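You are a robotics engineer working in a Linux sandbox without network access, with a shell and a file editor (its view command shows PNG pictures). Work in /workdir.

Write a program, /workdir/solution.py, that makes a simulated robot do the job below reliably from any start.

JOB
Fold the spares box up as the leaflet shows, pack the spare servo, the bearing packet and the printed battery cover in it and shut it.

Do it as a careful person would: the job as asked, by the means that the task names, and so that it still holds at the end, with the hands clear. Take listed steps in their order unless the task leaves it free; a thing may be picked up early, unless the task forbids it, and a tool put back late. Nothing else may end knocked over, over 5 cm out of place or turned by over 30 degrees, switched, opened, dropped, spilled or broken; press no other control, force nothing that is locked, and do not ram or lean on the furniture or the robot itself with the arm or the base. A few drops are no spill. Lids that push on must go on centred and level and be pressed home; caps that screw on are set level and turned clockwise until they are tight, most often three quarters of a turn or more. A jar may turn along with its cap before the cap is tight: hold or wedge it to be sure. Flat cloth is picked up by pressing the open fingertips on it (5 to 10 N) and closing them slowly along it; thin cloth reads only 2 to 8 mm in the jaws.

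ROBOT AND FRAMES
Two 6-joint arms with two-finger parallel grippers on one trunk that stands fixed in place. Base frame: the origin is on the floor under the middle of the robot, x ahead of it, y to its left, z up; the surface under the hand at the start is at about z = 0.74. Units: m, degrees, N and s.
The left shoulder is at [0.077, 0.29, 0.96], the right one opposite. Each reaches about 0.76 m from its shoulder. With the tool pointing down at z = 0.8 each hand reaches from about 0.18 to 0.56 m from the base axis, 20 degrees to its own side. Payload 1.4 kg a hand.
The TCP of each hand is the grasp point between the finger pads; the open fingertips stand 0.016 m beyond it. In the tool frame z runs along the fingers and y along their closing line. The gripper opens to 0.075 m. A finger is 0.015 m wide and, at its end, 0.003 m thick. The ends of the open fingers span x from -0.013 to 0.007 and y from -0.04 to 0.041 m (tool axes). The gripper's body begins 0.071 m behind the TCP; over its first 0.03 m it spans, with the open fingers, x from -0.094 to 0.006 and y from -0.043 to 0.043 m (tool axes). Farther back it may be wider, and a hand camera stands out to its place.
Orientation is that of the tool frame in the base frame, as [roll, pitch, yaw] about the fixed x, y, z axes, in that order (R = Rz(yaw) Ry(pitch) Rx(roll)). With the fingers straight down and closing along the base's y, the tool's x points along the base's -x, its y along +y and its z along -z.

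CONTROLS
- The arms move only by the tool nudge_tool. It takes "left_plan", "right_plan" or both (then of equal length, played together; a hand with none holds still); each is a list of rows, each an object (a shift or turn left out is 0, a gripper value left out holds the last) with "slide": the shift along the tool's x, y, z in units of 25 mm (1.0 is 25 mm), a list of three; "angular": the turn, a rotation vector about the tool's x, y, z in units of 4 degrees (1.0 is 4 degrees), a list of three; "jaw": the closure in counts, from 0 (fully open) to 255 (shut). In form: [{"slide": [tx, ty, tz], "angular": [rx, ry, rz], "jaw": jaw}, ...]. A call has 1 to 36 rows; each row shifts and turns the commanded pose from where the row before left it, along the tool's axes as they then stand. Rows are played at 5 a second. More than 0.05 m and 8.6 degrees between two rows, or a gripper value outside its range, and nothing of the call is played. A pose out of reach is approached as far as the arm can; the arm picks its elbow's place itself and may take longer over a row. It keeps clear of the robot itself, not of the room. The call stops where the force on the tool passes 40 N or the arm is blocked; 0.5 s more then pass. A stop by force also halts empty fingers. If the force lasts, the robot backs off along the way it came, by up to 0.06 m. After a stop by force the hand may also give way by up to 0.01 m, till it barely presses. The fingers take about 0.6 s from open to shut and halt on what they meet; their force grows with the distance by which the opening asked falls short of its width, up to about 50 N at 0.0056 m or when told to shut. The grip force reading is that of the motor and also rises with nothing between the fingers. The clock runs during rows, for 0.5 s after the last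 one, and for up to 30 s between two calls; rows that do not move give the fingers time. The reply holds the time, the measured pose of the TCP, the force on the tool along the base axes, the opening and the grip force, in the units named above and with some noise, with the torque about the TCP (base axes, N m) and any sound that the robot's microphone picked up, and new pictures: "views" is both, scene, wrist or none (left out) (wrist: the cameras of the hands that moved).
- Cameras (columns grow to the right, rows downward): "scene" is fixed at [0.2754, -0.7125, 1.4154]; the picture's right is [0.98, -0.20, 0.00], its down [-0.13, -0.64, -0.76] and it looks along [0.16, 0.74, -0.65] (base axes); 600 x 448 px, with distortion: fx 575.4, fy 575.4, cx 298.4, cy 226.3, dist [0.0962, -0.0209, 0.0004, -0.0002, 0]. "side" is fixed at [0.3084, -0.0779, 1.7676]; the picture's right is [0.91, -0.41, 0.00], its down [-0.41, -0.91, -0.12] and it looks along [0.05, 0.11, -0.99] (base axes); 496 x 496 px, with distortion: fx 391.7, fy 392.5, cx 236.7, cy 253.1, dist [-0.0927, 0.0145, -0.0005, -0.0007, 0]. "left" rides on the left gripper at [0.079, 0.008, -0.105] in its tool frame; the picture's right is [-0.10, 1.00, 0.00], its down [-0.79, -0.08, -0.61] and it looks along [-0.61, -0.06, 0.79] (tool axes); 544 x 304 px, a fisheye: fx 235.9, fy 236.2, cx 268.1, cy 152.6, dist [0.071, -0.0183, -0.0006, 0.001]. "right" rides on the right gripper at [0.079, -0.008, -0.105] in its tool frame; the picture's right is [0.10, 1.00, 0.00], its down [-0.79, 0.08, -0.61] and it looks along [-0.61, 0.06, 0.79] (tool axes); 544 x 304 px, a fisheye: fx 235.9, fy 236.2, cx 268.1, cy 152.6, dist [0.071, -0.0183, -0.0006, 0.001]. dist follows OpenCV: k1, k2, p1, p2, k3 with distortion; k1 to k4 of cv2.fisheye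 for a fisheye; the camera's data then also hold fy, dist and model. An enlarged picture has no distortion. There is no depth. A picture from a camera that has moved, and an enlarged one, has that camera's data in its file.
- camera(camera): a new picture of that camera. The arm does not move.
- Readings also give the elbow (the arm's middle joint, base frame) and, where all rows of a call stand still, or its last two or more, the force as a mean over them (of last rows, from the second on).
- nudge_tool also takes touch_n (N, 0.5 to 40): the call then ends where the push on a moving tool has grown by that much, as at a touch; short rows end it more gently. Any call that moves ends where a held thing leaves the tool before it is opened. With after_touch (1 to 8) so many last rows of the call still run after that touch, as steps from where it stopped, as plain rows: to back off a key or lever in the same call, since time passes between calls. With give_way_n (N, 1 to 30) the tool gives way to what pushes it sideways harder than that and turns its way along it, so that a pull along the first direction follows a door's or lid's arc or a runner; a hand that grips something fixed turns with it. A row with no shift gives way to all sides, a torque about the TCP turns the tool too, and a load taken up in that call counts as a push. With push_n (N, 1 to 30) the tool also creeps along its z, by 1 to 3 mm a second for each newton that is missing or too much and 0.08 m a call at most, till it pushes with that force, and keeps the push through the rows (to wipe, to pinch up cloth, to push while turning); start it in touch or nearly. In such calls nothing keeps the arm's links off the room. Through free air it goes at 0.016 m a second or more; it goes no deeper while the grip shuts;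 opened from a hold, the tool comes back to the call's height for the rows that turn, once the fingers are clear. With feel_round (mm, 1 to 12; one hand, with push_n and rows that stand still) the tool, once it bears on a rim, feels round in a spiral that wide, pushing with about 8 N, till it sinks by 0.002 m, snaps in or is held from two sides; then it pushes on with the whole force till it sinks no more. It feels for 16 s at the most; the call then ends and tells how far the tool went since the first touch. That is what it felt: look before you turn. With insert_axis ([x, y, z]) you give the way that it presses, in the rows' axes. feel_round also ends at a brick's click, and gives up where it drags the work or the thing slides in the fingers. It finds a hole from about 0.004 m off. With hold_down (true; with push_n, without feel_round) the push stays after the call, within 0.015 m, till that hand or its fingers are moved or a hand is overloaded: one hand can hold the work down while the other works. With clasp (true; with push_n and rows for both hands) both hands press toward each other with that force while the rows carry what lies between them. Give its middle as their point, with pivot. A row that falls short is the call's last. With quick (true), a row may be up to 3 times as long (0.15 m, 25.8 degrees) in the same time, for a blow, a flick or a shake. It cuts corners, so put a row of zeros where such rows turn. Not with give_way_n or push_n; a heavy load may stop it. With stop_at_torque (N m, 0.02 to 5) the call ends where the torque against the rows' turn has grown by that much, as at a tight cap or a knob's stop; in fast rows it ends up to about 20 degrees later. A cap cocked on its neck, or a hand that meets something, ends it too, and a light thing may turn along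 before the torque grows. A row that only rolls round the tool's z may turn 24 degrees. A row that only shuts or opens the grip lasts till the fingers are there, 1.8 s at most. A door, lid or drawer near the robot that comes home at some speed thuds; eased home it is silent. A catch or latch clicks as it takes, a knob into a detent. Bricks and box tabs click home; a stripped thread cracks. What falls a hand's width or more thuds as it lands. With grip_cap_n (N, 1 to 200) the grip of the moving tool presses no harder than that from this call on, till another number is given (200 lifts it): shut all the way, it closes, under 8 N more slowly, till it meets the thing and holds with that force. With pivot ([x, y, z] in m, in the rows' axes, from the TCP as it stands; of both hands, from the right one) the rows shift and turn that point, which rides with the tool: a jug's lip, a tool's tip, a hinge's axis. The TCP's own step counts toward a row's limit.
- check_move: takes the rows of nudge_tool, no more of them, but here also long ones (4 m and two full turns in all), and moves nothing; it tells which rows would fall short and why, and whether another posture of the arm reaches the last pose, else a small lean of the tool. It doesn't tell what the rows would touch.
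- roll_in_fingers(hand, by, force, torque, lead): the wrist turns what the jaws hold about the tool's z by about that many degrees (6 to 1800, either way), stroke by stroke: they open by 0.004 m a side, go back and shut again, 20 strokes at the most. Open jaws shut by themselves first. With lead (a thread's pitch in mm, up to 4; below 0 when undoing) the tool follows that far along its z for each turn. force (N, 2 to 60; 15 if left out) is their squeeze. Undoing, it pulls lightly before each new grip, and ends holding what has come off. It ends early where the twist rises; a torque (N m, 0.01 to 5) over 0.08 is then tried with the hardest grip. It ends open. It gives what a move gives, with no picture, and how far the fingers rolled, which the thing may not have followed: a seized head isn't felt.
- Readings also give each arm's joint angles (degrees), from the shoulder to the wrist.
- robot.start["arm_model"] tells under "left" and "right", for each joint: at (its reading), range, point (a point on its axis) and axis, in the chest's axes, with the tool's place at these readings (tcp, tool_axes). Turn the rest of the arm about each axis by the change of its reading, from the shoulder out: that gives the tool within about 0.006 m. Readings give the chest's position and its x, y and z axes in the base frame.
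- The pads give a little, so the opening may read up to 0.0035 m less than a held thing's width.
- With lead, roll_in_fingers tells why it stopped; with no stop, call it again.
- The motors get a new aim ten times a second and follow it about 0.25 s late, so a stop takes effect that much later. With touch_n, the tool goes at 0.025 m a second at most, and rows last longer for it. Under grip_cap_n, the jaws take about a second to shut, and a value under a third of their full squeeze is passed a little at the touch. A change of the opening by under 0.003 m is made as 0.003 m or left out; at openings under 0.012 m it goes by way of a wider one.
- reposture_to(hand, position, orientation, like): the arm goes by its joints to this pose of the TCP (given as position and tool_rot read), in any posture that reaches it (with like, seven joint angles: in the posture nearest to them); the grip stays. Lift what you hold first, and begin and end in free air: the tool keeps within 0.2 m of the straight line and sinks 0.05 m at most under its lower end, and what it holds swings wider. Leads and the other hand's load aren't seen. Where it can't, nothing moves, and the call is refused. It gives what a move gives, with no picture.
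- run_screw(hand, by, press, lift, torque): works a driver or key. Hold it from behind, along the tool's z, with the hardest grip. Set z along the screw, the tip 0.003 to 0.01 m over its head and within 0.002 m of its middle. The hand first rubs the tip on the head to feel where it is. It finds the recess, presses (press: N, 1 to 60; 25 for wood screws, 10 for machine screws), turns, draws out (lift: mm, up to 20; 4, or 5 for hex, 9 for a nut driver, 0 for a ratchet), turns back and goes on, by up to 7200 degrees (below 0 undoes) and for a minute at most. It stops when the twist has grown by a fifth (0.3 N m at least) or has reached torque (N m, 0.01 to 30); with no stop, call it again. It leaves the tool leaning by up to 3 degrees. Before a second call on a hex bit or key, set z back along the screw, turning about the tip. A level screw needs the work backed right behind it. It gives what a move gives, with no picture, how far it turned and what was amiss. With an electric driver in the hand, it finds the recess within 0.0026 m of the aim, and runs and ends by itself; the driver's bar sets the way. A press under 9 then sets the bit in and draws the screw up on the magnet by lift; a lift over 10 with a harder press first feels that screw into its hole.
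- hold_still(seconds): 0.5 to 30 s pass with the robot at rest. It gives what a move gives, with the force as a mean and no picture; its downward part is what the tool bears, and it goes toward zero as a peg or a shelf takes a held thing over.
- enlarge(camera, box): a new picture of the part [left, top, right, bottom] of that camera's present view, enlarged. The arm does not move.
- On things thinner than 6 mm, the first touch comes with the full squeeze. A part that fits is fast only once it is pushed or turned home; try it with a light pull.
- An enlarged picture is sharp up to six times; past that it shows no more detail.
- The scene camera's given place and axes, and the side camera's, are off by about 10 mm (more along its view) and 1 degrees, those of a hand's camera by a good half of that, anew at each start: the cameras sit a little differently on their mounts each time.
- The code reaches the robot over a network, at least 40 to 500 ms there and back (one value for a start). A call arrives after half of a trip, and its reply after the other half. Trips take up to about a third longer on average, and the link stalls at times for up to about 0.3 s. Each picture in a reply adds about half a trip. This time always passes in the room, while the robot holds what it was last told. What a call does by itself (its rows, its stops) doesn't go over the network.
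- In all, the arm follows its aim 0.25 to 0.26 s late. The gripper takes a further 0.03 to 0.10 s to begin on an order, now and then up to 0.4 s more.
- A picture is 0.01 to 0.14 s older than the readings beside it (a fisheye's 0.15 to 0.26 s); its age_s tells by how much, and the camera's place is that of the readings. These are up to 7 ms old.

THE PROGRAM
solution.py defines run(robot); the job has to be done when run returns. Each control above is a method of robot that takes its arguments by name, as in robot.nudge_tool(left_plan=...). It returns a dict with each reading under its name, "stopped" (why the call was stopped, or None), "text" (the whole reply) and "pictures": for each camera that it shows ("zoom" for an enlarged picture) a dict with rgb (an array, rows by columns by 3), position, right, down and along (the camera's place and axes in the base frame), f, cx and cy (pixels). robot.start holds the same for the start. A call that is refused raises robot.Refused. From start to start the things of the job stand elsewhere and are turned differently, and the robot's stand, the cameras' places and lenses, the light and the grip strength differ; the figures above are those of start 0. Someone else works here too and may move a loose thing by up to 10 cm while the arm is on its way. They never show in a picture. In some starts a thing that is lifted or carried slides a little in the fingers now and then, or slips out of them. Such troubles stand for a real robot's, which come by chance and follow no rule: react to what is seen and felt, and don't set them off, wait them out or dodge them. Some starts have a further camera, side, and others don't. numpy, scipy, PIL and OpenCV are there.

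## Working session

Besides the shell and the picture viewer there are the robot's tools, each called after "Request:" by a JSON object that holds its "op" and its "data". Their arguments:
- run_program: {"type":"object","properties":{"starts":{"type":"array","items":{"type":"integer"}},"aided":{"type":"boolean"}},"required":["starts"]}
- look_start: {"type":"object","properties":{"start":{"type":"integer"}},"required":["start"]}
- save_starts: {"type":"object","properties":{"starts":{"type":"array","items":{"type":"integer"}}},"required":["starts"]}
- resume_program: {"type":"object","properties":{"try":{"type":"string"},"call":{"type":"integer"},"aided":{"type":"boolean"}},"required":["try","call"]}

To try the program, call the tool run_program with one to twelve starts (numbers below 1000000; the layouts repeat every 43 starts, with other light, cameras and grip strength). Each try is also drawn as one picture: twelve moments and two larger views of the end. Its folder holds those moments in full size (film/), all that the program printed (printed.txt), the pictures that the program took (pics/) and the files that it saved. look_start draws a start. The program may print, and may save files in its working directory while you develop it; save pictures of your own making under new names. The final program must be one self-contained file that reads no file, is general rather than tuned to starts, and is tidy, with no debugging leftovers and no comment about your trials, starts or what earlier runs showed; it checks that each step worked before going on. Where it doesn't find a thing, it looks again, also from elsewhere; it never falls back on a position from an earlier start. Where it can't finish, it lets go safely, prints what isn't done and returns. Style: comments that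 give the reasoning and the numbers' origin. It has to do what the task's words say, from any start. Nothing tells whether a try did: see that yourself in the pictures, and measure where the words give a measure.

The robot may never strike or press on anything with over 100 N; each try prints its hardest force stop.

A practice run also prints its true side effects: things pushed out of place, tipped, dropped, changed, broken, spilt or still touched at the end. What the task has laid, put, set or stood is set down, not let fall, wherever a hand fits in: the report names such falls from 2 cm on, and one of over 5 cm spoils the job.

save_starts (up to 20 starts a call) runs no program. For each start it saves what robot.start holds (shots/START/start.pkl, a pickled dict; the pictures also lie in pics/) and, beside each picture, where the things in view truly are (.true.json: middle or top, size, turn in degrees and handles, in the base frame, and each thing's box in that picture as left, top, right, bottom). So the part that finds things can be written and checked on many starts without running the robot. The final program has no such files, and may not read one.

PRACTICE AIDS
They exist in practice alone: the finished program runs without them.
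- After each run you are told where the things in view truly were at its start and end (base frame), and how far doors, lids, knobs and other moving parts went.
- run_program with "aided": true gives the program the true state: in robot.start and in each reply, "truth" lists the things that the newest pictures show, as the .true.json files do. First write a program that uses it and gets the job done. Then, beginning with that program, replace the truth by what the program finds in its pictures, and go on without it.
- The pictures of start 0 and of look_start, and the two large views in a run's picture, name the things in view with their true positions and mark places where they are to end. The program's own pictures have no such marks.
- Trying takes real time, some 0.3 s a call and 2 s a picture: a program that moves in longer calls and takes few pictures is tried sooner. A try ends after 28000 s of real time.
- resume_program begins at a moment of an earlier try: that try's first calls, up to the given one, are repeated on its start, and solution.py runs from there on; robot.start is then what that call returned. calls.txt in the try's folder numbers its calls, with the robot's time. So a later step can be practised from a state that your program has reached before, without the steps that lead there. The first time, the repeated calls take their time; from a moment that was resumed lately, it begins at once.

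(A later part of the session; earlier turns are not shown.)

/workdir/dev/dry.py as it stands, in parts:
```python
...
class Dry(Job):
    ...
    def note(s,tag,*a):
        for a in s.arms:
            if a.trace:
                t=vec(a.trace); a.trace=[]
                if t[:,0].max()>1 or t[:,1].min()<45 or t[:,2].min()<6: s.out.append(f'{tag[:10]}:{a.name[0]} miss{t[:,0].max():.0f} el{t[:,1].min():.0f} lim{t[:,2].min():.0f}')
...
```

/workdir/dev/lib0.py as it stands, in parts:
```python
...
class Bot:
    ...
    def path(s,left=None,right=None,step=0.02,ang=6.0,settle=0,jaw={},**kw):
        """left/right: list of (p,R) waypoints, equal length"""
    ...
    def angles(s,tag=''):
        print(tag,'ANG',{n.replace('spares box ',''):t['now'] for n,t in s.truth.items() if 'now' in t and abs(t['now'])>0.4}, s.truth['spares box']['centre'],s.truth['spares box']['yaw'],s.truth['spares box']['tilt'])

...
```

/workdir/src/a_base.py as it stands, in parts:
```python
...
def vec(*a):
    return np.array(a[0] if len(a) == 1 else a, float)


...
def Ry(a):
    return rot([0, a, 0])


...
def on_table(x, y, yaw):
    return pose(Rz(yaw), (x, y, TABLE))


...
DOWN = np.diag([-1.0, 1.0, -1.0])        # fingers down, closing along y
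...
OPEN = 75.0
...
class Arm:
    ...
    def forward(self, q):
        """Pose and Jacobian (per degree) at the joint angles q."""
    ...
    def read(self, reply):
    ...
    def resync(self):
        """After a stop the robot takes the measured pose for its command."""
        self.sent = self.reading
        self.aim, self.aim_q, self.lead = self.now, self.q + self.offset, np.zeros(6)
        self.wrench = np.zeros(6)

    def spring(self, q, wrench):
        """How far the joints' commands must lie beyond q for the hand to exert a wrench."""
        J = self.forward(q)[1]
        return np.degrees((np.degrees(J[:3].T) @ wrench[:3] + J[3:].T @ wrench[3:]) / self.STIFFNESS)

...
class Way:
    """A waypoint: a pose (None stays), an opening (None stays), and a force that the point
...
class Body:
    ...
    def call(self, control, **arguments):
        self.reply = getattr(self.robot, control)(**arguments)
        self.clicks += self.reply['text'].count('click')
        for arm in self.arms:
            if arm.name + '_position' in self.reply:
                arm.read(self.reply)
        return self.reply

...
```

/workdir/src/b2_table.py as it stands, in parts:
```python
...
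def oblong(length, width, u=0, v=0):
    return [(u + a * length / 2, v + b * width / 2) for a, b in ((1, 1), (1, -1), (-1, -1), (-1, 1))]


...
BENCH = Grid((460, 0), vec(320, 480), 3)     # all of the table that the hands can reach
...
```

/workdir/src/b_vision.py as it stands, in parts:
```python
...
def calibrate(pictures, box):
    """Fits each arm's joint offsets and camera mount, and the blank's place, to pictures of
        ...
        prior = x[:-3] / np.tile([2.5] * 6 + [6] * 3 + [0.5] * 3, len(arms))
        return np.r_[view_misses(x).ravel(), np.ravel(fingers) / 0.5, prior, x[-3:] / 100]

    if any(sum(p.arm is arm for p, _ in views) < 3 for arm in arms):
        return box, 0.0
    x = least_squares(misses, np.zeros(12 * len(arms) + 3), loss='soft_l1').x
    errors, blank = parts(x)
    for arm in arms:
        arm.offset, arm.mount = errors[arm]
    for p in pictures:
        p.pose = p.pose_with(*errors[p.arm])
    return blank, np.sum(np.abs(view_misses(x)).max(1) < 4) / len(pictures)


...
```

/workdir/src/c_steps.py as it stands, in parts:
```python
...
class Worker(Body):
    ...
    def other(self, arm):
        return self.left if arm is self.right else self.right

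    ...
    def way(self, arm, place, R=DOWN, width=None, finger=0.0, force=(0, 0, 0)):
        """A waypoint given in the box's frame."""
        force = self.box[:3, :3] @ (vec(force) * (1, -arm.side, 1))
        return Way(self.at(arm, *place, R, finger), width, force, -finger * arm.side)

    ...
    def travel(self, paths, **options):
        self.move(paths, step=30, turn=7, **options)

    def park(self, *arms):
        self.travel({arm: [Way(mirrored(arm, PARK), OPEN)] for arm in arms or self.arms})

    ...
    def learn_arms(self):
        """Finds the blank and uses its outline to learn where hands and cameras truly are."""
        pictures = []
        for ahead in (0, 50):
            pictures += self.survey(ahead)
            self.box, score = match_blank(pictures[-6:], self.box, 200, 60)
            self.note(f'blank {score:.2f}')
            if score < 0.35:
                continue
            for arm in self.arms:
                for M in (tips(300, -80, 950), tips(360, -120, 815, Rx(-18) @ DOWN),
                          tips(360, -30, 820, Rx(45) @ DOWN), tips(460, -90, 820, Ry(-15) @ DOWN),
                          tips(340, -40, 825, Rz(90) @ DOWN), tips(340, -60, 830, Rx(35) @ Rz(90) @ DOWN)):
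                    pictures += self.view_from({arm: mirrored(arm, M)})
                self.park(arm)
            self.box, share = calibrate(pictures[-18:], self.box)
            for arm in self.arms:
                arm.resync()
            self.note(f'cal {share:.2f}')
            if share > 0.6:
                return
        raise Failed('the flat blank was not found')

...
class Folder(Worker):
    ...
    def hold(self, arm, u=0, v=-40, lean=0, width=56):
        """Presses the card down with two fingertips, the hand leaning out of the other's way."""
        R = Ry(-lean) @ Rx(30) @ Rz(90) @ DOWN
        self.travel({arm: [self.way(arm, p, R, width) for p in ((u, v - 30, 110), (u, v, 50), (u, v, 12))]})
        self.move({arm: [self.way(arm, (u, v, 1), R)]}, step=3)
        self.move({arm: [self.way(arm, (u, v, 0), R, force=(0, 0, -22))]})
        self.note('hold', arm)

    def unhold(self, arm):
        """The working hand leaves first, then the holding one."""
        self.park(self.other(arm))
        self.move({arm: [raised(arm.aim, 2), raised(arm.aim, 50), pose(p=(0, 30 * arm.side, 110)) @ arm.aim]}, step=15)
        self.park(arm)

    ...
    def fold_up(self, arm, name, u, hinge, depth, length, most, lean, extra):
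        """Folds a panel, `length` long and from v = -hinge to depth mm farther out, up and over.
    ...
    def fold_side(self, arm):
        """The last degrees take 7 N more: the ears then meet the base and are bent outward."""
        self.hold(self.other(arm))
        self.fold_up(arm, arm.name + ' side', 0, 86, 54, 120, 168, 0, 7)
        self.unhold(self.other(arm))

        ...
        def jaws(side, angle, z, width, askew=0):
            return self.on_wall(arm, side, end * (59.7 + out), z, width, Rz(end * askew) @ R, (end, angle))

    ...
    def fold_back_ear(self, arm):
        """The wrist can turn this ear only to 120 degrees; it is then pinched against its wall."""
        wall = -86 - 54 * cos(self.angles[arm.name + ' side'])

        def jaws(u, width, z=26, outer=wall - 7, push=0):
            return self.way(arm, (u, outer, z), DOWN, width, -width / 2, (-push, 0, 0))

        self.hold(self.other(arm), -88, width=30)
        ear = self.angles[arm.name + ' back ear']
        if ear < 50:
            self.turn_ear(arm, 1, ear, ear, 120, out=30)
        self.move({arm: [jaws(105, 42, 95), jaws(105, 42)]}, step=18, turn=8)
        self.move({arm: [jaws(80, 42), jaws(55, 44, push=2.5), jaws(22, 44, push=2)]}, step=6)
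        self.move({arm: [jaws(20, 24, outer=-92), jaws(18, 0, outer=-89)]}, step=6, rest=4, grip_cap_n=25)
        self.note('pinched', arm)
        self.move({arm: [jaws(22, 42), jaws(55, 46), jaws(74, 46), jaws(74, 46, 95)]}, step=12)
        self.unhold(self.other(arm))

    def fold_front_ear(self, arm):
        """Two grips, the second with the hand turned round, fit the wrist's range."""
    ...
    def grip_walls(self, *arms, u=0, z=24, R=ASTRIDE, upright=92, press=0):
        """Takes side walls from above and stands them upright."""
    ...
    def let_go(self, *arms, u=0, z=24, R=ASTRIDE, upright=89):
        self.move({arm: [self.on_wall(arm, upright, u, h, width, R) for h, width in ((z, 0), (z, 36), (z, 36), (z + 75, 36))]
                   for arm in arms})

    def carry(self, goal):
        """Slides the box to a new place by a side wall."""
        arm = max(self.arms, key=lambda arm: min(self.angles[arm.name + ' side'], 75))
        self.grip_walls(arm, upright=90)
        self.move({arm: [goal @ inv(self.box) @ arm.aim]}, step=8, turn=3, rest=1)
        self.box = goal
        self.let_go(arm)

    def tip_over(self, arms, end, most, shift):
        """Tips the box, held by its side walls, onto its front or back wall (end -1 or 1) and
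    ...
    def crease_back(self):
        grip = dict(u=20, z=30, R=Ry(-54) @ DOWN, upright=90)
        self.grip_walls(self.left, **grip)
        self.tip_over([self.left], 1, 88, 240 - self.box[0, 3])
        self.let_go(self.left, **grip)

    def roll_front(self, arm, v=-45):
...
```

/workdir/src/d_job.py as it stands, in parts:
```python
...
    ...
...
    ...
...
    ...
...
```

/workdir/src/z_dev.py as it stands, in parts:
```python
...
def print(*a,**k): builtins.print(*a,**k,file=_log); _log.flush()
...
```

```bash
            if not BENCH.meets(barred, item.outlines(M)) and self.fingers_fit(arm, item, M, room) \
                    and not BENCH.meets(~passable, [np.r_[item.outlines(item.pose)[0], item.outlines(M)[0]]]) \
                    and arm.spans(pose(p=(15, 0, 30)) @ self.grip_on(arm, item, M)):
                return M
        return None

    def draw(self, arm, item):
        """Slides an item that can't be gripped where it lies under a fingertip to where it can."""
        goal = self.spot(arm, item, yaw_of(item.pose),
                         ~BENCH.draw([laid(item.pose, oblong(item.size[0] - 20, item.size[1] - 20))]))
        if goal is None:
            raise Failed(f'the {item.name} could not be reached')
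        first, last = self.pointing(arm, [apply(M, (0, 0, item.size[2])) for M in (item.pose, goal)])
        self.travel({arm: [Way(raised(first @ pose(p=(0, 0, -30)), 30), 0), raised(first, 12)]})
        self.move({arm: [first, Way(first, force=(0, 0, -7))]}, step=3)
        self.note('on item', arm)
        self.move({arm: [Way(last, force=(0, 0, -7)), last]}, step=6, rest=1)
        self.note('drawn', arm)
        self.travel({arm: [raised(last, 60)]})
        item.pose = goal

    def take(self, item):
        """Grips an item where it lies. Returns the arm, or None where the grip has missed."""
        for _ in range(4):
            arm = self.find(item)
            if self.is_packed(item):
                return None
            grip = self.grip_on(arm, item, item.pose)
            if self.fingers_fit(arm, item, item.pose, self.room_for(item)) and self.reaches(arm, grip):
                break
            self.draw(arm, item)
        else:
            raise Failed(f'the {item.name} could not be reached')
        self.travel({arm: [Way(raised(grip, z), item.width + 22) for z in (70, 30)]}, rest=1)
        self.move({arm: [grip]}, step=5, rest=1)
        self.move({arm: [Way(width=0)]}, rest=5, grip_cap_n=15)
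        self.note('grip', arm)
        if arm.width < 15:
            raise Stopped('the grip has missed')
        return arm

    def bring(self, arm, goal, height):
        """Carries what a hand holds to the goal, over things `height` mm high, and sets it down."""
        over = [pose(M[:3, :3], (*M[:2, 3], TABLE + height + 15)) for M in (arm.aim, goal)]
        # Half way the hand faces straight out, so that the wrist never turns the long way round.
        between = (over[0][:3, 3] + over[1][:3, 3]) / 2
        if np.linalg.norm(gap(*over)[3:]) > 100 or arm.solve(over[1], arm.aim_q)[0][5] * arm.aim_q[5] < -2500:
            over.insert(1, pose(Rz(arm.facing(between)) @ DOWN, between))
        over[-1] = goal @ pose(p=(0, 0, -(over[-1][2, 3] - goal[2, 3])))
        try:
            self.move({arm: over[:1]}, step=12)
            self.move({arm: over[1:]}, rest=1)
            self.move({arm: [goal @ pose(p=(0, 0, -12))]}, step=8)
            self.move({arm: [goal]}, step=3, rest=1)
        except Stopped:
            if arm.width > 15:           # still held: it is set down where the hand is
                with suppress(Stopped):
                    self.move({arm: [pose(arm.aim[:3, :3], (*arm.aim[:2, 3], goal[2, 3]))]}, step=3, touch_n=8)
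            raise
        self.note('set down', arm)
        self.move({arm: [Way(width=arm.width + 7)]}, rest=3)
        self.move({arm: [goal @ pose(p=(0, 0, -90))]}, step=12)

    def shift(self, item, *regions):
        """Moves an item to the nearest place in the first of the regions that has one."""
        arm = self.take(item)
        if arm:
            goal = next((M for region in regions for yaw in (0, 90)
                         if (M := self.spot(arm, item, yaw, region)) is not None), item.pose)
            self.note(f'shift {item.name} {item.pose[:2, 3]} -> {goal[:2, 3]}')
            self.bring(arm, self.grip_on(arm, item, goal), 19)
            item.pose = goal
            self.find(item)

    def is_packed(self, item):
        u, v, _ = apply(inv(self.box), item.pose[:3, 3])
        return self.angles['inner'] > 70 and abs(u) < 50 and abs(v) < 75

    def pack(self, item):
        """Lays an item into the box. Beside a wall the hand leans 10 degrees, to clear it."""
        arm = self.take(item)
        if arm:
            lean = 10 * np.sign(item.slot)
            goal = self.box @ tips(3, item.slot, 6 + 0.4 * abs(lean), Rx(lean) @ Rz(-item.turn * arm.side) @ DOWN)
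            self.bring(arm, goal, 64)
            item.pose = self.box @ pose(p=(3, item.slot, 0))
            self.find(item)


# ----------------------------------------------------------------------- job

class Job(Folder, Packer):

    def attempt(self, what, done, action, check=None, tries=3):
        """Repeats an action, and the look that checks it, till it is done."""
        for _ in range(tries):
            if done():
                return
            try:
                action()
            except Stopped:
                self.back_off()
            if check:
                check()
        if not done():
            raise Failed(what)

    def choose_line(self):
        """Maps the table and chooses the y along which the box is folded: the hands need 160 mm
        on each side of it, and the items 70 mm more."""
        pictures, missing = [], self.items
        around = np.linalg.norm(BENCH.points - self.box[:2, 3], axis=2) < 360
        for ahead in (0, 50, -30):
            pictures += self.mark_card(self.survey(ahead))
            missing = [item for item in self.items if not locate(item, pictures, around, 0.62)]
            if not missing:
                break
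        else:
            raise Failed(f'the {missing[0].name} was not found')
        self.table = free_table(pictures, self.box, self.items)
        x, y = np.moveaxis(BENCH.points, 2, 0)
        taken = y[~self.table & (x > 330) & (x < 560)]
        self.line = min(range(-90, 31, 5), key=lambda line: np.sum(np.abs(taken - line) < 228) + abs(line))
        # The hand that gets under the flap lies flat, and needs more room on the right.
        self.needed = BENCH.draw([oblong(560, 320, 375, self.line), oblong(160, 205, 560, self.line - 102)])

    def clear(self, area, *regions):
        """Takes the items out of an area."""
        for item in self.items:
            self.attempt(f'the {item.name} is in the way',
                         lambda: self.is_packed(item) or not BENCH.meets(area, item.outlines(item.pose))
                         or any(not BENCH.meets(~region, item.outlines(item.pose)) for region in regions),
                         lambda: self.shift(item, *regions), tries=4)
        if any(np.linalg.norm(gap(arm.aim, mirrored(arm, PARK))) > 15 for arm in self.arms):
            self.park()

    def place_box(self, x):
        """Brings the box onto the line, square to the robot, with no item in the way."""
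        goal = on_table(x, self.line, 0)

        def placed():
            off = gap(self.box, goal)
            return np.linalg.norm(off[:2]) < 12 and abs(off[5]) < 4

        def slide():
            if max(self.angles['left side'], self.angles['right side']) > 60:
                return self.carry(goal)
            # Items in the blank's path are moved aside or, for want of room, ride on it.
            off = gap(self.box, goal)
            steps = [on_table(*(self.box[:2, 3] + t * off[:2]), yaw_of(self.box) + t * off[5]) for t in np.linspace(0, 1, 12)]
            path = BENCH.grow(BENCH.draw([outline for M in steps for outline in blank_outlines(M)]), 3)
            deck = BENCH.draw(blank_outlines(self.box)) \
                & ~BENCH.draw([laid(self.box, oblong(70, 130, self.drag_point() + 12))])
            self.clear(path, ~path & ~self.needed, BENCH.grow(deck, 3))
            riders = {item: inv(self.box) @ item.pose for item in self.items if BENCH.meets(deck, item.outlines(item.pose))}
            self.drag(goal)
            for item, M in riders.items():
                item.pose = self.box @ M

        self.attempt('the box could not be put straight', placed, slide, self.look, 4)
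        self.clear(self.needed, ~self.needed)

    def crease(self, x, action, least, expected, u=0):
        """Folds with the box at x till the creases stand at {name: least degrees}. The action
        is expected to leave {name: degrees}; all of those are then measured."""

        def act():
            self.place_box(x)
            action()
            self.angles.update(expected)

        self.attempt(f'the {" and ".join(least)} did not stay folded',
                     lambda: all(self.angles[name] >= angle for name, angle in least.items()),
                     act, lambda: self.look(*expected, u=u))

    def fold_box(self):
        left, right = self.arms
        for arm in (right, left):
            side, front, back = (f'{arm.name} {part}' for part in ('side', 'front ear', 'back ear'))
            self.crease(365, lambda: self.fold_side(arm), {side: 74}, {side: 84, front: -30, back: -30})
        self.save('sides')
        for arm, end, action in ((left, 'back', self.fold_back_ear), (right, 'back', self.fold_back_ear),
                                 (right, 'front', self.fold_front_ear), (left, 'front', self.fold_front_ear)):
            ear = f'{arm.name} {end} ear'
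            self.crease(365, lambda: action(arm), {ear: 78}, {ear: 89, arm.name + ' side': 80})
        self.save('ears')
        self.crease(365, self.crease_front, {'front': 22}, {'front': 35, 'left side': 84, 'right side': 84}, -40)
        self.save('tipped')
        self.crease(365, lambda: self.roll_front(right), {'front': 80, 'inner': 75},
                    {'front': 90, 'top': 90, 'inner': 90, 'left side': 90, 'right side': 90}, -20)
        self.save('front')
        # Flap and wings are creased while the lid still lies on the table, which backs it.
        self.crease(305, lambda: self.crease_flap(right), {'flap': 30}, {'flap': 45}, 170)
        self.save('flap')
        for arm in (right, left):
            wing = arm.name + ' wing'
            self.crease(305, lambda: self.fold_wing(arm), {wing: 84}, {wing: 93}, 150)
        self.save('wings')
        self.crease(360, self.crease_back, {'back': 22}, {'back': 30}, 60)
        self.save('open')

    def pack_box(self):
        for item in self.items:
            self.attempt(f'the {item.name} is not in the box', lambda: self.is_packed(item),
                         lambda: self.pack(item), tries=4)
        self.park()
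        self.look('back', u=20)
        self.save('packed')

    def shut_box(self):

        def shut():
            self.swing_lid(self.right)
            self.tuck_flap(self.left)

        self.crease(360, shut, {'back': 80, 'lid': 80}, {'back': 88, 'lid': 91, 'flap': 85})
        self.save('shut')
E
cat > src/z_patch.py <<'E'
E
python3 - <<'E'
p='/workdir/src/z_dev.py'; s=open(p).read()
a=s.index("def true_pack"); b=s.index("def run(robot)")
s=s[:a]+s[b:]
s=s.replace('''    def cheat(self): self.box=self.true_box(); self.angles=self.true_angles()
''','''    def cheat(self): self.box=self.true_box(); self.angles={**self.angles,**self.true_angles()}
    def measure(self,pictures,names):
        self.note('LOOK '+','.join(names)); self.cheat()
    def told(self,item):
        n={'battery cover':'printed battery cover','servo':'spare servo'}.get(item.name,item.name); t=self.truth.get(n)
        if t:
            T=self.X@on_table(*vec(t['centre'][:2])*1e3,t['yaw']+(90 if n[0]=='p' else 0)); d=gap(T,item.pose)
            print(f"{self.calls:3d} found {item.name} {item.pose[:2,3].round()} {yaw_of(item.pose):.0f} score {item.score:.2f} err {d[:2].round()} {(d[5]+90)%180-90:.0f} z{t['centre'][2]*1e3-740:.0f} t{t['tilt']}")
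    def tell(self,tag,arm):
        t=self.true_angles()
        if 'flap' not in t: return
        M=fold(t)['flap']; P,Q=(apply(inv(self.true_box())@arm.now,(0,s*arm.width/2,0)) for s in (-1,1)); p=apply(inv(M),P)
        self.note(f"{tag} r{p[0]-232.5:.0f} off{-p[2]:.0f} end{apply(M,(279,0,0))[[0,2]].round()} P{P[[0,2]].round()} Q{Q[[0,2]].round()}")
    def back_off(self): print('   BACK OFF',traceback.format_exc().strip().split('\\n')[-1],[l.split(', in ')[-1] for l in traceback.format_exc().split('\\n') if ', in ' in l]); super().back_off()
''')
s=s.replace("if (ex and control not in('enlarge','camera'))","if (ex and control not in('enlarge','camera','check_move'))")
s=s.replace("def run(robot):\n    try: experiment(robot)\n    except Exception: print(traceback.format_exc())","def run(robot):\n    try: experiment(robot)\n    except Failed as e: print('FAILED',e)\n    except Exception: print(traceback.format_exc())")
open(p,'w').write(s)
p='/workdir/src/a_base.py'; s=open(p).read()
s=s.replace("import re\n","import re\nfrom contextlib import suppress\n",1)
open(p,'w').write(s)
E
rm src/z_patch.py
cat > mk.sh <<'E'
#!/bin/sh
cat src/a_base.py src/b_vision.py src/b2_table.py src/c_steps.py src/d_job.py src/z_dev.py dev/$1.py > solution.py && python3 -m py_compile solution.py
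E
cat > dev/x17.py <<'E'
def experiment(robot):
    j=begin(robot); j.learn_arms(); j.X=j.box@inv(j.true_box()); j.choose_line(); print('line',j.line)
    for it in j.items: j.told(it)
    j.save('cal'); j.place_box(365); j.save('placed')
    j.fold_box(); j.pack_box(); j.shut_box(); j.call('hold_still',seconds=10); j.look(); print('DONE')
E
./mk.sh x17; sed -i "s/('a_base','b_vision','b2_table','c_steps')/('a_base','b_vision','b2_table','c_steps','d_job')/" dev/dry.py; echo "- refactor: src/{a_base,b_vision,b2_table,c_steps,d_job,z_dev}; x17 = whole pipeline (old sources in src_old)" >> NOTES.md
```

```text
(no output)
```

```bash
cd /workdir && python3 - <<'E'
p='src/a_base.py'; s=open(p).read()
s=s.replace('''    def spring(self, q, wrench):''','''    def calibrate(self, offset, mount):
        self.aim_q = self.aim_q + offset - self.offset
        self.aim, self.offset, self.mount = self.forward(self.aim_q)[0], offset, mount

    def spring(self, q, wrench):''')
open(p,'w').write(s)
p='src/b_vision.py'; s=open(p).read()
s=s.replace("        arm.offset, arm.mount = errors[arm]\n","        arm.calibrate(*errors[arm])\n")
open(p,'w').write(s)
p='src/c_steps.py'; s=open(p).read()
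s=s.replace('''            for arm in self.arms:
                arm.resync()
            self.note(f'cal''','''            self.note(f'cal''')
open(p,'w').write(s)
E
cat >> dev/dry.py <<'E'
    def tell(s,tag,*a): s.note(tag)
    def save(s,tag): s.note(tag); s.out.append(f'[{tag}]')
    def view_from(s,places): s.travel({a:[Way(M,OPEN)] for a,M in places.items()}); s.note('view'); return []
    def measure(s,*a): pass
E
cat > /tmp/t4.py <<'E'
import sys; sys.path.insert(0,'/workdir/dev')
from dry import *
for line in (-85,-50,0,30):
    j=Dry(); j.line=line; j.box=on_table(365,line,0); j.items=[]; j.table=None; j.needed=np.zeros(BENCH.shape,bool); j.park()
    j.fold_box(); j.shut_box(); print(line,' | '.join(j.out))
E
time python3 /tmp/t4.py
```

```text
-85 [sides] | turned:l miss0 el27 lim2 | ear:l miss0 el26 lim8 | pinched:l miss38 el4 lim2 | view:l miss12 el12 lim2 | [ears] | [tipped] | [front] | [flap] | r -0:l miss0 el18 lim11 | [wings] | tipped:l miss12 el42 lim2 | view:l miss33 el41 lim2 | [open] | [shut]
-50 [sides] | pinched:l miss37 el15 lim2 | view:l miss0 el41 lim11 | [ears] | [tipped] | [front] | [flap] | r -0:l miss0 el42 lim19 | [wings] | tipped:l miss7 el49 lim2 | view:l miss7 el49 lim2 | [open] | [shut]
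0 [sides] | pinched:l miss0 el40 lim10 | pinched:r miss0 el40 lim10 | [ears] | [tipped] | [front] | [flap] | [wings] | tipped:l miss0 el58 lim2 | view:l miss0 el58 lim2 | [open] | down:l miss0 el134 lim5 | [shut]
30 [sides] | pinched:r miss9 el23 lim2 | [ears] | [tipped] | [front] | [flap] | [wings] | tipped:l miss0 el64 lim4 | view:l miss0 el64 lim4 | [open] | down:l miss6 el141 lim2 | [shut]
real	0m38.625s
user	0m38.483s
sys	0m0.112s
```

```bash
cd /workdir && python3 - <<'E'
p='src/c_steps.py'; s=open(p).read()
s=s.replace('''        self.hold(self.other(arm), -88, width=30)
        ear = self.angles[arm.name + ' back ear']
''','''        # The front wall may overhang the table, so the box is held by its other side, leaned out.
        self.grip_walls(self.other(arm), u=-15, upright=73, press=18)
        ear = self.angles[arm.name + ' back ear']
''')
s=s.replace('''jaws(74, 46), jaws(74, 46, 95)]}, step=12)
        self.unhold(self.other(arm))
''','''jaws(74, 46), jaws(74, 46, 95)]}, step=12)
        self.park(arm)
        self.let_go(self.other(arm), u=-15, upright=self.angles[self.other(arm).name + ' side'])
''')
s=s.replace('''        self.grip_walls(self.left, **grip)
        self.tip_over([self.left], 1, 88, 240 - self.box[0, 3])
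        self.let_go(self.left, **grip)
''','''        arm = self.left if self.box[1, 3] > 0 else self.right
        self.grip_walls(arm, **grip)
        self.tip_over([arm], 1, 88, 250 - self.box[0, 3])
        self.let_go(arm, **grip)
''')
s=s.replace('''        self.hold(self.other(arm))
        self.fold_up(arm, arm.name + ' side\'''','''        self.hold(self.other(arm), 10)
        self.fold_up(arm, arm.name + ' side\'''')
s=s.replace('''        arm = max(self.arms, key=lambda arm: min(self.angles[arm.name + ' side'], 75))
''','''        arm = max(self.arms, key=lambda arm: (self.angles[arm.name + ' side'] > 60, self.box[1, 3] * arm.side))
''')
open(p,'w').write(s)
p='src/d_job.py'; s=open(p).read()
s=s.replace("self.crease(365, lambda: self.fold_side","self.crease(335, lambda: self.fold_side")
s=s.replace('''            self.crease(365, lambda: action(arm), {ear: 78}, {ear: 89, arm.name + ' side': 80})''','''            self.crease(335 if end == 'back' else 368, lambda: action(arm), {ear: 78}, {ear: 89, arm.name + ' side': 80})''')
s=s.replace("self.crease(365,","self.crease(368,").replace("self.crease(305,","self.crease(295,").replace("self.crease(360,","self.crease(364,")
s=s.replace("range(-90, 31, 5), key=lambda line: np.sum(np.abs(taken - line) < 228)","range(-80, 16, 5), key=lambda line: np.sum(np.abs(taken - line) < 222)")
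s=s.replace("oblong(160, 205, 560, self.line - 102)","oblong(150, 205, 555, self.line - 102)")
open(p,'w').write(s)
E
sed -i 's/place_box(365)/place_box(335)/' dev/x17.py; sed -i 's/(-85,-50,0,30)/(-80,-40,15)/; s/on_table(365/on_table(335/' /tmp/t4.py; python3 /tmp/t4.py; ./mk.sh x17
```

```text
-80 [sides] | pinched:l miss14 el22 lim2 | [ears] | [tipped] | [front] | [flap] | r -0:l miss0 el38 lim18 | [wings] | tipped:r miss0 el68 lim5 | view:r miss0 el68 lim5 | [open] | [shut]
-40 [sides] | [ears] | [tipped] | [front] | [flap] | [wings] | tipped:r miss0 el61 lim3 | view:r miss0 el61 lim3 | [open] | [shut]
15 [sides] | [ears] | [tipped] | [front] | [flap] | [wings] | tipped:l miss2 el58 lim2 | view:l miss2 el58 lim2 | [open] | down:l miss0 el138 lim2 | [shut]
```

```bash
cd /workdir && cat > /tmp/t5.py <<'E'
import sys; sys.path.insert(0,'/workdir/dev')
from dry import *
for line in (-80,-60):
    j=Dry(); j.line=line; j.box=on_table(335,line,0); j.park(); j.angles.update({'left side':84,'right side':84,'left back ear':-30})
    j.note=lambda *a:None
    j.fold_back_ear(j.left)
    for t in j.left.trace:
        if t[0]>1 or t[1]<36: print(line,vec(t)-(0,0,0,335,line,740))
E
python3 /tmp/t5.py
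```

```text
-80 [ 0.  32.9  8.8 93.4 74.3 92.1]
-80 [ 0.  27.9  5.6 97.3 75.4 93.1]
-80 [  0.2  21.9   2.  101.1  76.5  94. ]
-80 [ 14.1  22.6   2.  105.   77.6  95. ]
-80 [  0.   24.9   4.6 105.   77.6  77.8]
-80 [  0.   31.2   9.8 105.   77.6  60.5]
-80 [  0.   35.2  13.7 105.   77.6  43.2]
-60 [  0.   35.6   7.9 105.   77.6  95. ]
```

```bash
cd /workdir && python3 - <<'E'
p='src/c_steps.py'; s=open(p).read()
s=s.replace('''            return self.way(arm, (u, outer, z), DOWN, width, -width / 2, (-push, 0, 0))
''','''            R = Ry(-np.interp(u, (80, 105), (0, 8))) @ DOWN      # the lean adds to the reach
            return self.way(arm, (u, outer, z), R, width, -width / 2, (-push, 0, 0))
''').replace("jaws(105, 42, 95), jaws(105, 42)","jaws(105, 42, 85), jaws(105, 42)")
open(p,'w').write(s)
E
python3 /tmp/t5.py; ./mk.sh x17
```

```text
(no output)
```

Request:
{"op": "run_program", "data": {"starts": [0,7,9,11], "aided": true}}

```text
start 0: the program ran to its end; ended at 73 s after 20 calls; force stops 0; side effects: none; picture: runs/062_start0/film.png
truly, at the start (base frame, m): spares box middle [0.364, -0.033, 0.741], turned -106.0 degrees; spare servo middle [0.254, 0.191, 0.75], turned -93.0 degrees; spares box inside top [0.365, -0.034, 0.742], turned -106.0 degrees; bearing packet middle [0.397, 0.179, 0.749], turned -88.0 degrees; printed battery cover middle [0.354, -0.241, 0.749], turned -85.0 degrees; spares box left front ear middle [0.31, 0.1, 0.741], turned to -0.0 degrees (shut 90.0, open 0.0); spares box left side middle [0.395, 0.075, 0.741], turned to -0.0 degrees (shut 90.0, open 0.0); spares box right side middle [0.332, -0.142, 0.741], turned to -0.0 degrees (shut 90.0, open 0.0); spares box right front ear middle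 [0.247, -0.117, 0.741], turned to -0.0 degrees (shut 90.0, open 0.0); spares box front wall middle [0.278, -0.009, 0.741], turned to -0.0 degrees (shut 90.0, open 0.0); spares box wall top middle [0.25, 0.0, 0.741], turned to -0.0 degrees (shut 90.0, open 0.0); spares box inner wall middle [0.222, 0.008, 0.741], turned to -0.0 degrees (shut 90.0, open 0.0); spares box right back ear middle [0.417, -0.166, 0.741], turned to 0.0 degrees (shut 90.0, open 0.0); spares box left back ear middle [0.48, 0.05, 0.741], turned to 0.0 degrees (shut 90.0, open 0.0); spares box back wall middle [0.449, -0.058, 0.741], turned to -0.0 degrees (shut 90.0, open 0.0); orange plug middle [0.295, -0.312, 0.746], turned -90.0 degrees
truly, at the end (base frame, m): spares box middle [0.364, -0.033, 0.741], turned -106.0 degrees; spare servo middle [0.254, 0.191, 0.75], turned -93.0 degrees; spares box inside top [0.365, -0.034, 0.742], turned -106.0 degrees; bearing packet middle [0.397, 0.179, 0.749], turned -88.0 degrees; printed battery cover middle [0.354, -0.241, 0.749], turned -85.0 degrees; orange plug middle [0.295, -0.312, 0.746], turned -90.0 degrees; red plug middle [0.385, -0.312, 0.746], turned -90.0 degrees; spares box right side middle [0.332, -0.142, 0.741], turned to -0.0 degrees (shut 90.0, open 0.0); white tray middle [0.415, 0.355, 0.758], turned -90.0 degrees; yellow plug middle [0.25, -0.432, 0.746], turned -90.0 degrees; blue plug middle [0.34, -0.432, 0.746], turned -90.0 degrees; spares box right front ear middle [0.247, -0.117, 0.741], turned to -0.0 degrees (shut 90.0, open 0.0); spares box left front ear middle [0.31, 0.1, 0.741], turned to -0.0 degrees (shut 90.0, open 0.0); spares box right back ear middle [0.417, -0.166, 0.741], turned to 0.0 degrees (shut 90.0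, open 0.0); spares box left side middle [0.395, 0.075, 0.741], turned to -0.0 degrees (shut 90.0, open 0.0); spares box right lid wing middle [0.506, -0.182, 0.741], turned to 0.0 degrees (shut 90.0, open 0.0)
truly, parts that move: spares box left front ear turns from 90 (shut) to 0 (open) degrees: -0 at the start, -0 to -0 on the way, -0 at the end; spares box left side turns from 90 (shut) to 0 (open) degrees: -0 at the start, -0 to -0 on the way, -0 at the end; spares box right side turns from 90 (shut) to 0 (open) degrees: -0 at the start, -0 to -0 on the way, -0 at the end; spares box right front ear turns from 90 (shut) to 0 (open) degrees: -0 at the start, -0 to -0 on the way, -0 at the end; spares box front wall turns from 90 (shut) to 0 (open) degrees: -0 at the start, -0 to -0 on the way, -0 at the end; spares box wall top turns from 90 (shut) to 0 (open) degrees: -0 at the start, -0 to -0 on the way, -0 at the end; spares box inner wall turns from 90 (shut) to 0 (open) degrees: -0 at the start, -0 to -0 on the way, -0 at the end; spares box right back ear turns from 90 (shut) to 0 (open) degrees: 0 at the start, 0 to 0 on the way, 0 at the end

start 7: the program ran to its end; ended at 70 s after 20 calls; force stops 0; side effects: none; picture: runs/062_start7/film.png
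truly, at the start (base frame, m): spares box middle [0.383, 0.081, 0.741], turned -87.0 degrees; spare servo middle [0.199, 0.134, 0.751], turned 96.0 degrees; spares box inside top [0.384, 0.081, 0.742], turned -87.0 degrees; bearing packet middle [0.326, 0.212, 0.751], turned 7.0 degrees; printed battery cover middle [0.272, -0.228, 0.749], turned -99.0 degrees; spares box right front ear middle [0.299, -0.035, 0.741], turned to -0.0 degrees (shut 90.0, open 0.0); spares box right side middle [0.388, -0.032, 0.741], turned to -0.0 degrees (shut 90.0, open 0.0); spares box left front ear middle [0.289, 0.19, 0.741], turned to 0.0 degrees (shut 90.0, open 0.0); spares box wall top middle [0.264, 0.076, 0.741], turned to -0.0 degrees (shut 90.0, open 0.0); spares box front wall middle [0.294, 0.077, 0.741], turned to 0.0 degrees (shut 90.0, open 0.0); spares box inner wall middle [0.235, 0.075, 0.741], turned to -0.0 degrees (shut 90.0, open 0.0); spares box left side middle [0.378, 0.194, 0.741], turned to -0.0 degrees (shut 90.0, open 0.0); white tray middle [0.365, 0.355, 0.758], turned -90.0 degrees; spares box left back ear middle [0.466, 0.198, 0.741], turned to 0.0 degrees (shut 90.0, open 0.0); spares box right back ear middle [0.476, -0.027, 0.741], turned to -0.0 degrees (shut 90.0, open 0.0); spares box back wall middle [0.472, 0.085, 0.741], turned to -0.0 degrees (shut 90.0, open 0.0)
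truly, at the end (base frame, m): spares box middle [0.383, 0.081, 0.741], turned -87.0 degrees; spare servo middle [0.199, 0.134, 0.751], turned 96.0 degrees; spares box inside top [0.384, 0.081, 0.742], turned -87.0 degrees; bearing packet middle [0.326, 0.212, 0.751], turned 7.0 degrees; printed battery cover middle [0.272, -0.228, 0.749], turned -99.0 degrees; red plug middle [0.335, -0.312, 0.746], turned -90.0 degrees; orange plug middle [0.245, -0.312, 0.746], turned -90.0 degrees; spares box left front ear middle [0.289, 0.19, 0.741], turned to 0.0 degrees (shut 90.0, open 0.0); white tray middle [0.365, 0.355, 0.758], turned -90.0 degrees; spares box left side middle [0.378, 0.194, 0.741], turned to -0.0 degrees (shut 90.0, open 0.0); blue plug middle [0.29, -0.432, 0.746], turned -90.0 degrees; yellow plug middle [0.2, -0.432, 0.746], turned -90.0 degrees; spares box left back ear middle [0.466, 0.198, 0.741], turned to 0.0 degrees (shut 90.0, open 0.0); spares box front wall middle [0.294, 0.077, 0.741], turned to 0.0 degrees (shut 90.0, open 0.0); spares box wall top middle [0.264, 0.076, 0.741], turned to -0.0 degrees (shut 90.0, open 0.0); spares box inner wall middle [0.235, 0.075, 0.741], turned to -0.0 degrees (shut 90.0, open 0.0)
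truly, parts that move: spares box right front ear turns from 90 (shut) to 0 (open) degrees: -0 at the start, -0 to -0 on the way, -0 at the end; spares box right side turns from 90 (shut) to 0 (open) degrees: -0 at the start, -0 to -0 on the way, -0 at the end; spares box left front ear turns from 90 (shut) to 0 (open) degrees: 0 at the start, 0 to 0 on the way, 0 at the end; spares box wall top turns from 90 (shut) to 0 (open) degrees: -0 at the start, -0 to -0 on the way, -0 at the end; spares box front wall turns from 90 (shut) to 0 (open) degrees: 0 at the start, 0 to 0 on the way, 0 at the end; spares box inner wall turns from 90 (shut) to 0 (open) degrees: -0 at the start, -0 to -0 on the way, -0 at the end; spares box left side turns from 90 (shut) to 0 (open) degrees: -0 at the start, -0 to -0 on the way, -0 at the end; spares box left back ear turns from 90 (shut) to 0 (open) degrees: 0 at the start, 0 to 0 on the way, 0 at the end

start 9: the program ran to its end; ended at 71 s after 20 calls; force stops 0; side effects: none; picture: runs/062_start9/film.png
truly, at the start (base frame, m): spares box middle [0.466, 0.041, 0.741], turned -115.0 degrees; spare servo middle [0.406, 0.229, 0.751], turned -3.0 degrees; spares box inside top [0.467, 0.041, 0.742], turned -115.0 degrees; bearing packet middle [0.695, 0.123, 0.749], turned -173.0 degrees; printed battery cover middle [0.487, -0.18, 0.749], turned 62.0 degrees; spares box right front ear middle [0.338, -0.023, 0.741], turned to -0.0 degrees (shut 90.0, open 0.0); spares box right side middle [0.418, -0.061, 0.741], turned to -0.0 degrees (shut 90.0, open 0.0); spares box left front ear middle [0.433, 0.181, 0.741], turned to -0.0 degrees (shut 90.0, open 0.0); spares box inner wall middle [0.332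, 0.104, 0.741], turned to -0.0 degrees (shut 90.0, open 0.0); spares box front wall middle [0.385, 0.079, 0.741], turned to -0.0 degrees (shut 90.0, open 0.0); spares box wall top middle [0.359, 0.091, 0.741], turned to -0.0 degrees (shut 90.0, open 0.0); spares box right back ear middle [0.499, -0.098, 0.741], turned to 0.0 degrees (shut 90.0, open 0.0); orange plug middle [0.395, -0.262, 0.746], turned -90.0 degrees; spares box left side middle [0.514, 0.144, 0.741], turned to -0.0 degrees (shut 90.0, open 0.0); spares box back wall middle [0.547, 0.004, 0.741], turned to -0.0 degrees (shut 90.0, open 0.0); red plug middle [0.485, -0.262, 0.746], turned -90.0 degrees
truly, at the end (base frame, m): spares box middle [0.466, 0.041, 0.741], turned -115.0 degrees; spare servo middle [0.406, 0.229, 0.751], turned -3.0 degrees; spares box inside top [0.467, 0.041, 0.742], turned -115.0 degrees; bearing packet middle [0.695, 0.123, 0.749], turned -173.0 degrees; printed battery cover middle [0.487, -0.18, 0.749], turned 62.0 degrees; orange plug middle [0.395, -0.262, 0.746], turned -90.0 degrees; yellow plug middle [0.35, -0.382, 0.746], turned -90.0 degrees; spares box left front ear middle [0.433, 0.181, 0.741], turned to -0.0 degrees (shut 90.0, open 0.0); spares box inner wall middle [0.332, 0.104, 0.741], turned to -0.0 degrees (shut 90.0, open 0.0); blue plug middle [0.44, -0.382, 0.746], turned -90.0 degrees; red plug middle [0.485, -0.262, 0.746], turned -90.0 degrees; spares box wall top middle [0.359, 0.091, 0.741], turned to -0.0 degrees (shut 90.0, open 0.0); spares box front wall middle [0.385, 0.079, 0.741], turned to -0.0 degrees (shut 90.0, open 0.0); spares box right side middle [0.418, -0.061, 0.741], turned to -0.0 degrees (shut 90.0, open 0.0); spares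 box right front ear middle [0.338, -0.023, 0.741], turned to -0.0 degrees (shut 90.0, open 0.0); white tray middle [0.515, 0.405, 0.758], turned -90.0 degrees
truly, parts that move: spares box right front ear turns from 90 (shut) to 0 (open) degrees: -0 at the start, -0 to -0 on the way, -0 at the end; spares box right side turns from 90 (shut) to 0 (open) degrees: -0 at the start, -0 to -0 on the way, -0 at the end; spares box left front ear turns from 90 (shut) to 0 (open) degrees: -0 at the start, -0 to -0 on the way, -0 at the end; spares box inner wall turns from 90 (shut) to 0 (open) degrees: -0 at the start, -0 to -0 on the way, -0 at the end; spares box front wall turns from 90 (shut) to 0 (open) degrees: -0 at the start, -0 to -0 on the way, -0 at the end; spares box wall top turns from 90 (shut) to 0 (open) degrees: -0 at the start, -0 to -0 on the way, -0 at the end; spares box right back ear turns from 90 (shut) to 0 (open) degrees: 0 at the start, 0 to 0 on the way, 0 at the end; spares box left side turns from 90 (shut) to 0 (open) degrees: -0 at the start, -0 to -0 on the way, -0 at the end

start 11: the program ran to its end; ended at 73 s after 20 calls; force stops 0; side effects: none; picture: runs/062_start11/film.png
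truly, at the start (base frame, m): spares box middle [0.369, 0.061, 0.741], turned -61.0 degrees; spare servo middle [0.316, 0.241, 0.75], turned -44.0 degrees; spares box inside top [0.37, 0.061, 0.742], turned -61.0 degrees; bearing packet middle [0.58, 0.241, 0.751], turned 49.0 degrees; printed battery cover middle [0.475, -0.143, 0.749], turned -144.0 degrees; spares box inner wall middle [0.24, -0.01, 0.741], turned to -0.0 degrees (shut 90.0, open 0.0); spares box wall top middle [0.265, 0.004, 0.741], turned to -0.0 degrees (shut 90.0, open 0.0); spares box right front ear middle [0.345, -0.081, 0.741], turned to -0.0 degrees (shut 90.0, open 0.0); spares box front wall middle [0.291, 0.018, 0.741], turned to -0.0 degrees (shut 90.0, open 0.0); spares box right side middle [0.423, -0.038, 0.741], turned to -0.0 degrees (shut 90.0, open 0.0); spares box left side middle [0.315, 0.16, 0.741], turned to 0.0 degrees (shut 90.0, open 0.0); spares box left back ear middle [0.393, 0.202, 0.741], turned to 0.0 degrees (shut 90.0, open 0.0); orange plug middle [0.345, -0.262, 0.746], turned -90.0 degrees; spares box left front ear middle [0.237, 0.117, 0.741], turned to -0.0 degrees (shut 90.0, open 0.0); spares box left lid wing middle [0.476, 0.236, 0.741], turned to 0.0 degrees (shut 90.0, open 0.0); red plug middle [0.435, -0.262, 0.746], turned -90.0 degrees
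truly, at the end (base frame, m): spares box middle [0.369, 0.061, 0.741], turned -61.0 degrees; spare servo middle [0.316, 0.241, 0.75], turned -44.0 degrees; spares box inside top [0.37, 0.061, 0.742], turned -61.0 degrees; bearing packet middle [0.58, 0.241, 0.751], turned 49.0 degrees; printed battery cover middle [0.475, -0.143, 0.749], turned -144.0 degrees; orange plug middle [0.345, -0.262, 0.746], turned -90.0 degrees; yellow plug middle [0.3, -0.382, 0.746], turned -90.0 degrees; spares box left side middle [0.315, 0.16, 0.741], turned to 0.0 degrees (shut 90.0, open 0.0); spares box left back ear middle [0.393, 0.202, 0.741], turned to 0.0 degrees (shut 90.0, open 0.0); red plug middle [0.435, -0.262, 0.746], turned -90.0 degrees; blue plug middle [0.39, -0.382, 0.746], turned -90.0 degrees; spares box left front ear middle [0.237, 0.117, 0.741], turned to -0.0 degrees (shut 90.0, open 0.0); spares box left lid wing middle [0.476, 0.236, 0.741], turned to 0.0 degrees (shut 90.0, open 0.0); spares box right front ear middle [0.345, -0.081, 0.741], turned to -0.0 degrees (shut 90.0, open 0.0); white tray middle [0.465, 0.405, 0.758], turned -90.0 degrees; spares box back wall middle [0.447, 0.104, 0.741], turned to -0.0 degrees (shut 90.0, open 0.0)
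truly, parts that move: spares box inner wall turns from 90 (shut) to 0 (open) degrees: -0 at the start, -0 to -0 on the way, -0 at the end; spares box wall top turns from 90 (shut) to 0 (open) degrees: -0 at the start, -0 to -0 on the way, -0 at the end; spares box right front ear turns from 90 (shut) to 0 (open) degrees: -0 at the start, -0 to -0 on the way, -0 at the end; spares box front wall turns from 90 (shut) to 0 (open) degrees: -0 at the start, -0 to -0 on the way, -0 at the end; spares box right side turns from 90 (shut) to 0 (open) degrees: -0 at the start, -0 to -0 on the way, -0 at the end; spares box left side turns from 90 (shut) to 0 (open) degrees: 0 at the start, 0 to 0 on the way, 0 at the end; spares box left back ear turns from 90 (shut) to 0 (open) degrees: 0 at the start, 0 to 0 on the way, 0 at the end; spares box left front ear turns from 90 (shut) to 0 (open) degrees: -0 at the start, -0 to -0 on the way, -0 at the end
```

```bash
cd /workdir && cat runs/062_start0/log.txt | tail -12
```

```text
Traceback (most recent call last):
  File "solution.py", line 1656, in run
    try: experiment(robot)
         ~~~~~~~~~~^^^^^^^
  File "solution.py", line 1663, in experiment
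    j.save('cal'); j.place_box(335); j.save('placed')
    ~~~~~~^^^^^^^
  File "solution.py", line 1643, in save
    pickle.dump((d,self.left.__dict__,self.right.__dict__),open(f'ck_{tag}.pkl','wb'))
    ~~~~~~~~~~~^^^^^^^^^^^^^^^^^^^^^^^^^^^^^^^^^^^^^^^^^^^^^^^^^^^^^^^^^^^^^^^^^^^^^^^
_pickle.PicklingError: Can't pickle <class '<run_path>.Item'>: import of module '<run_path>' failed
```

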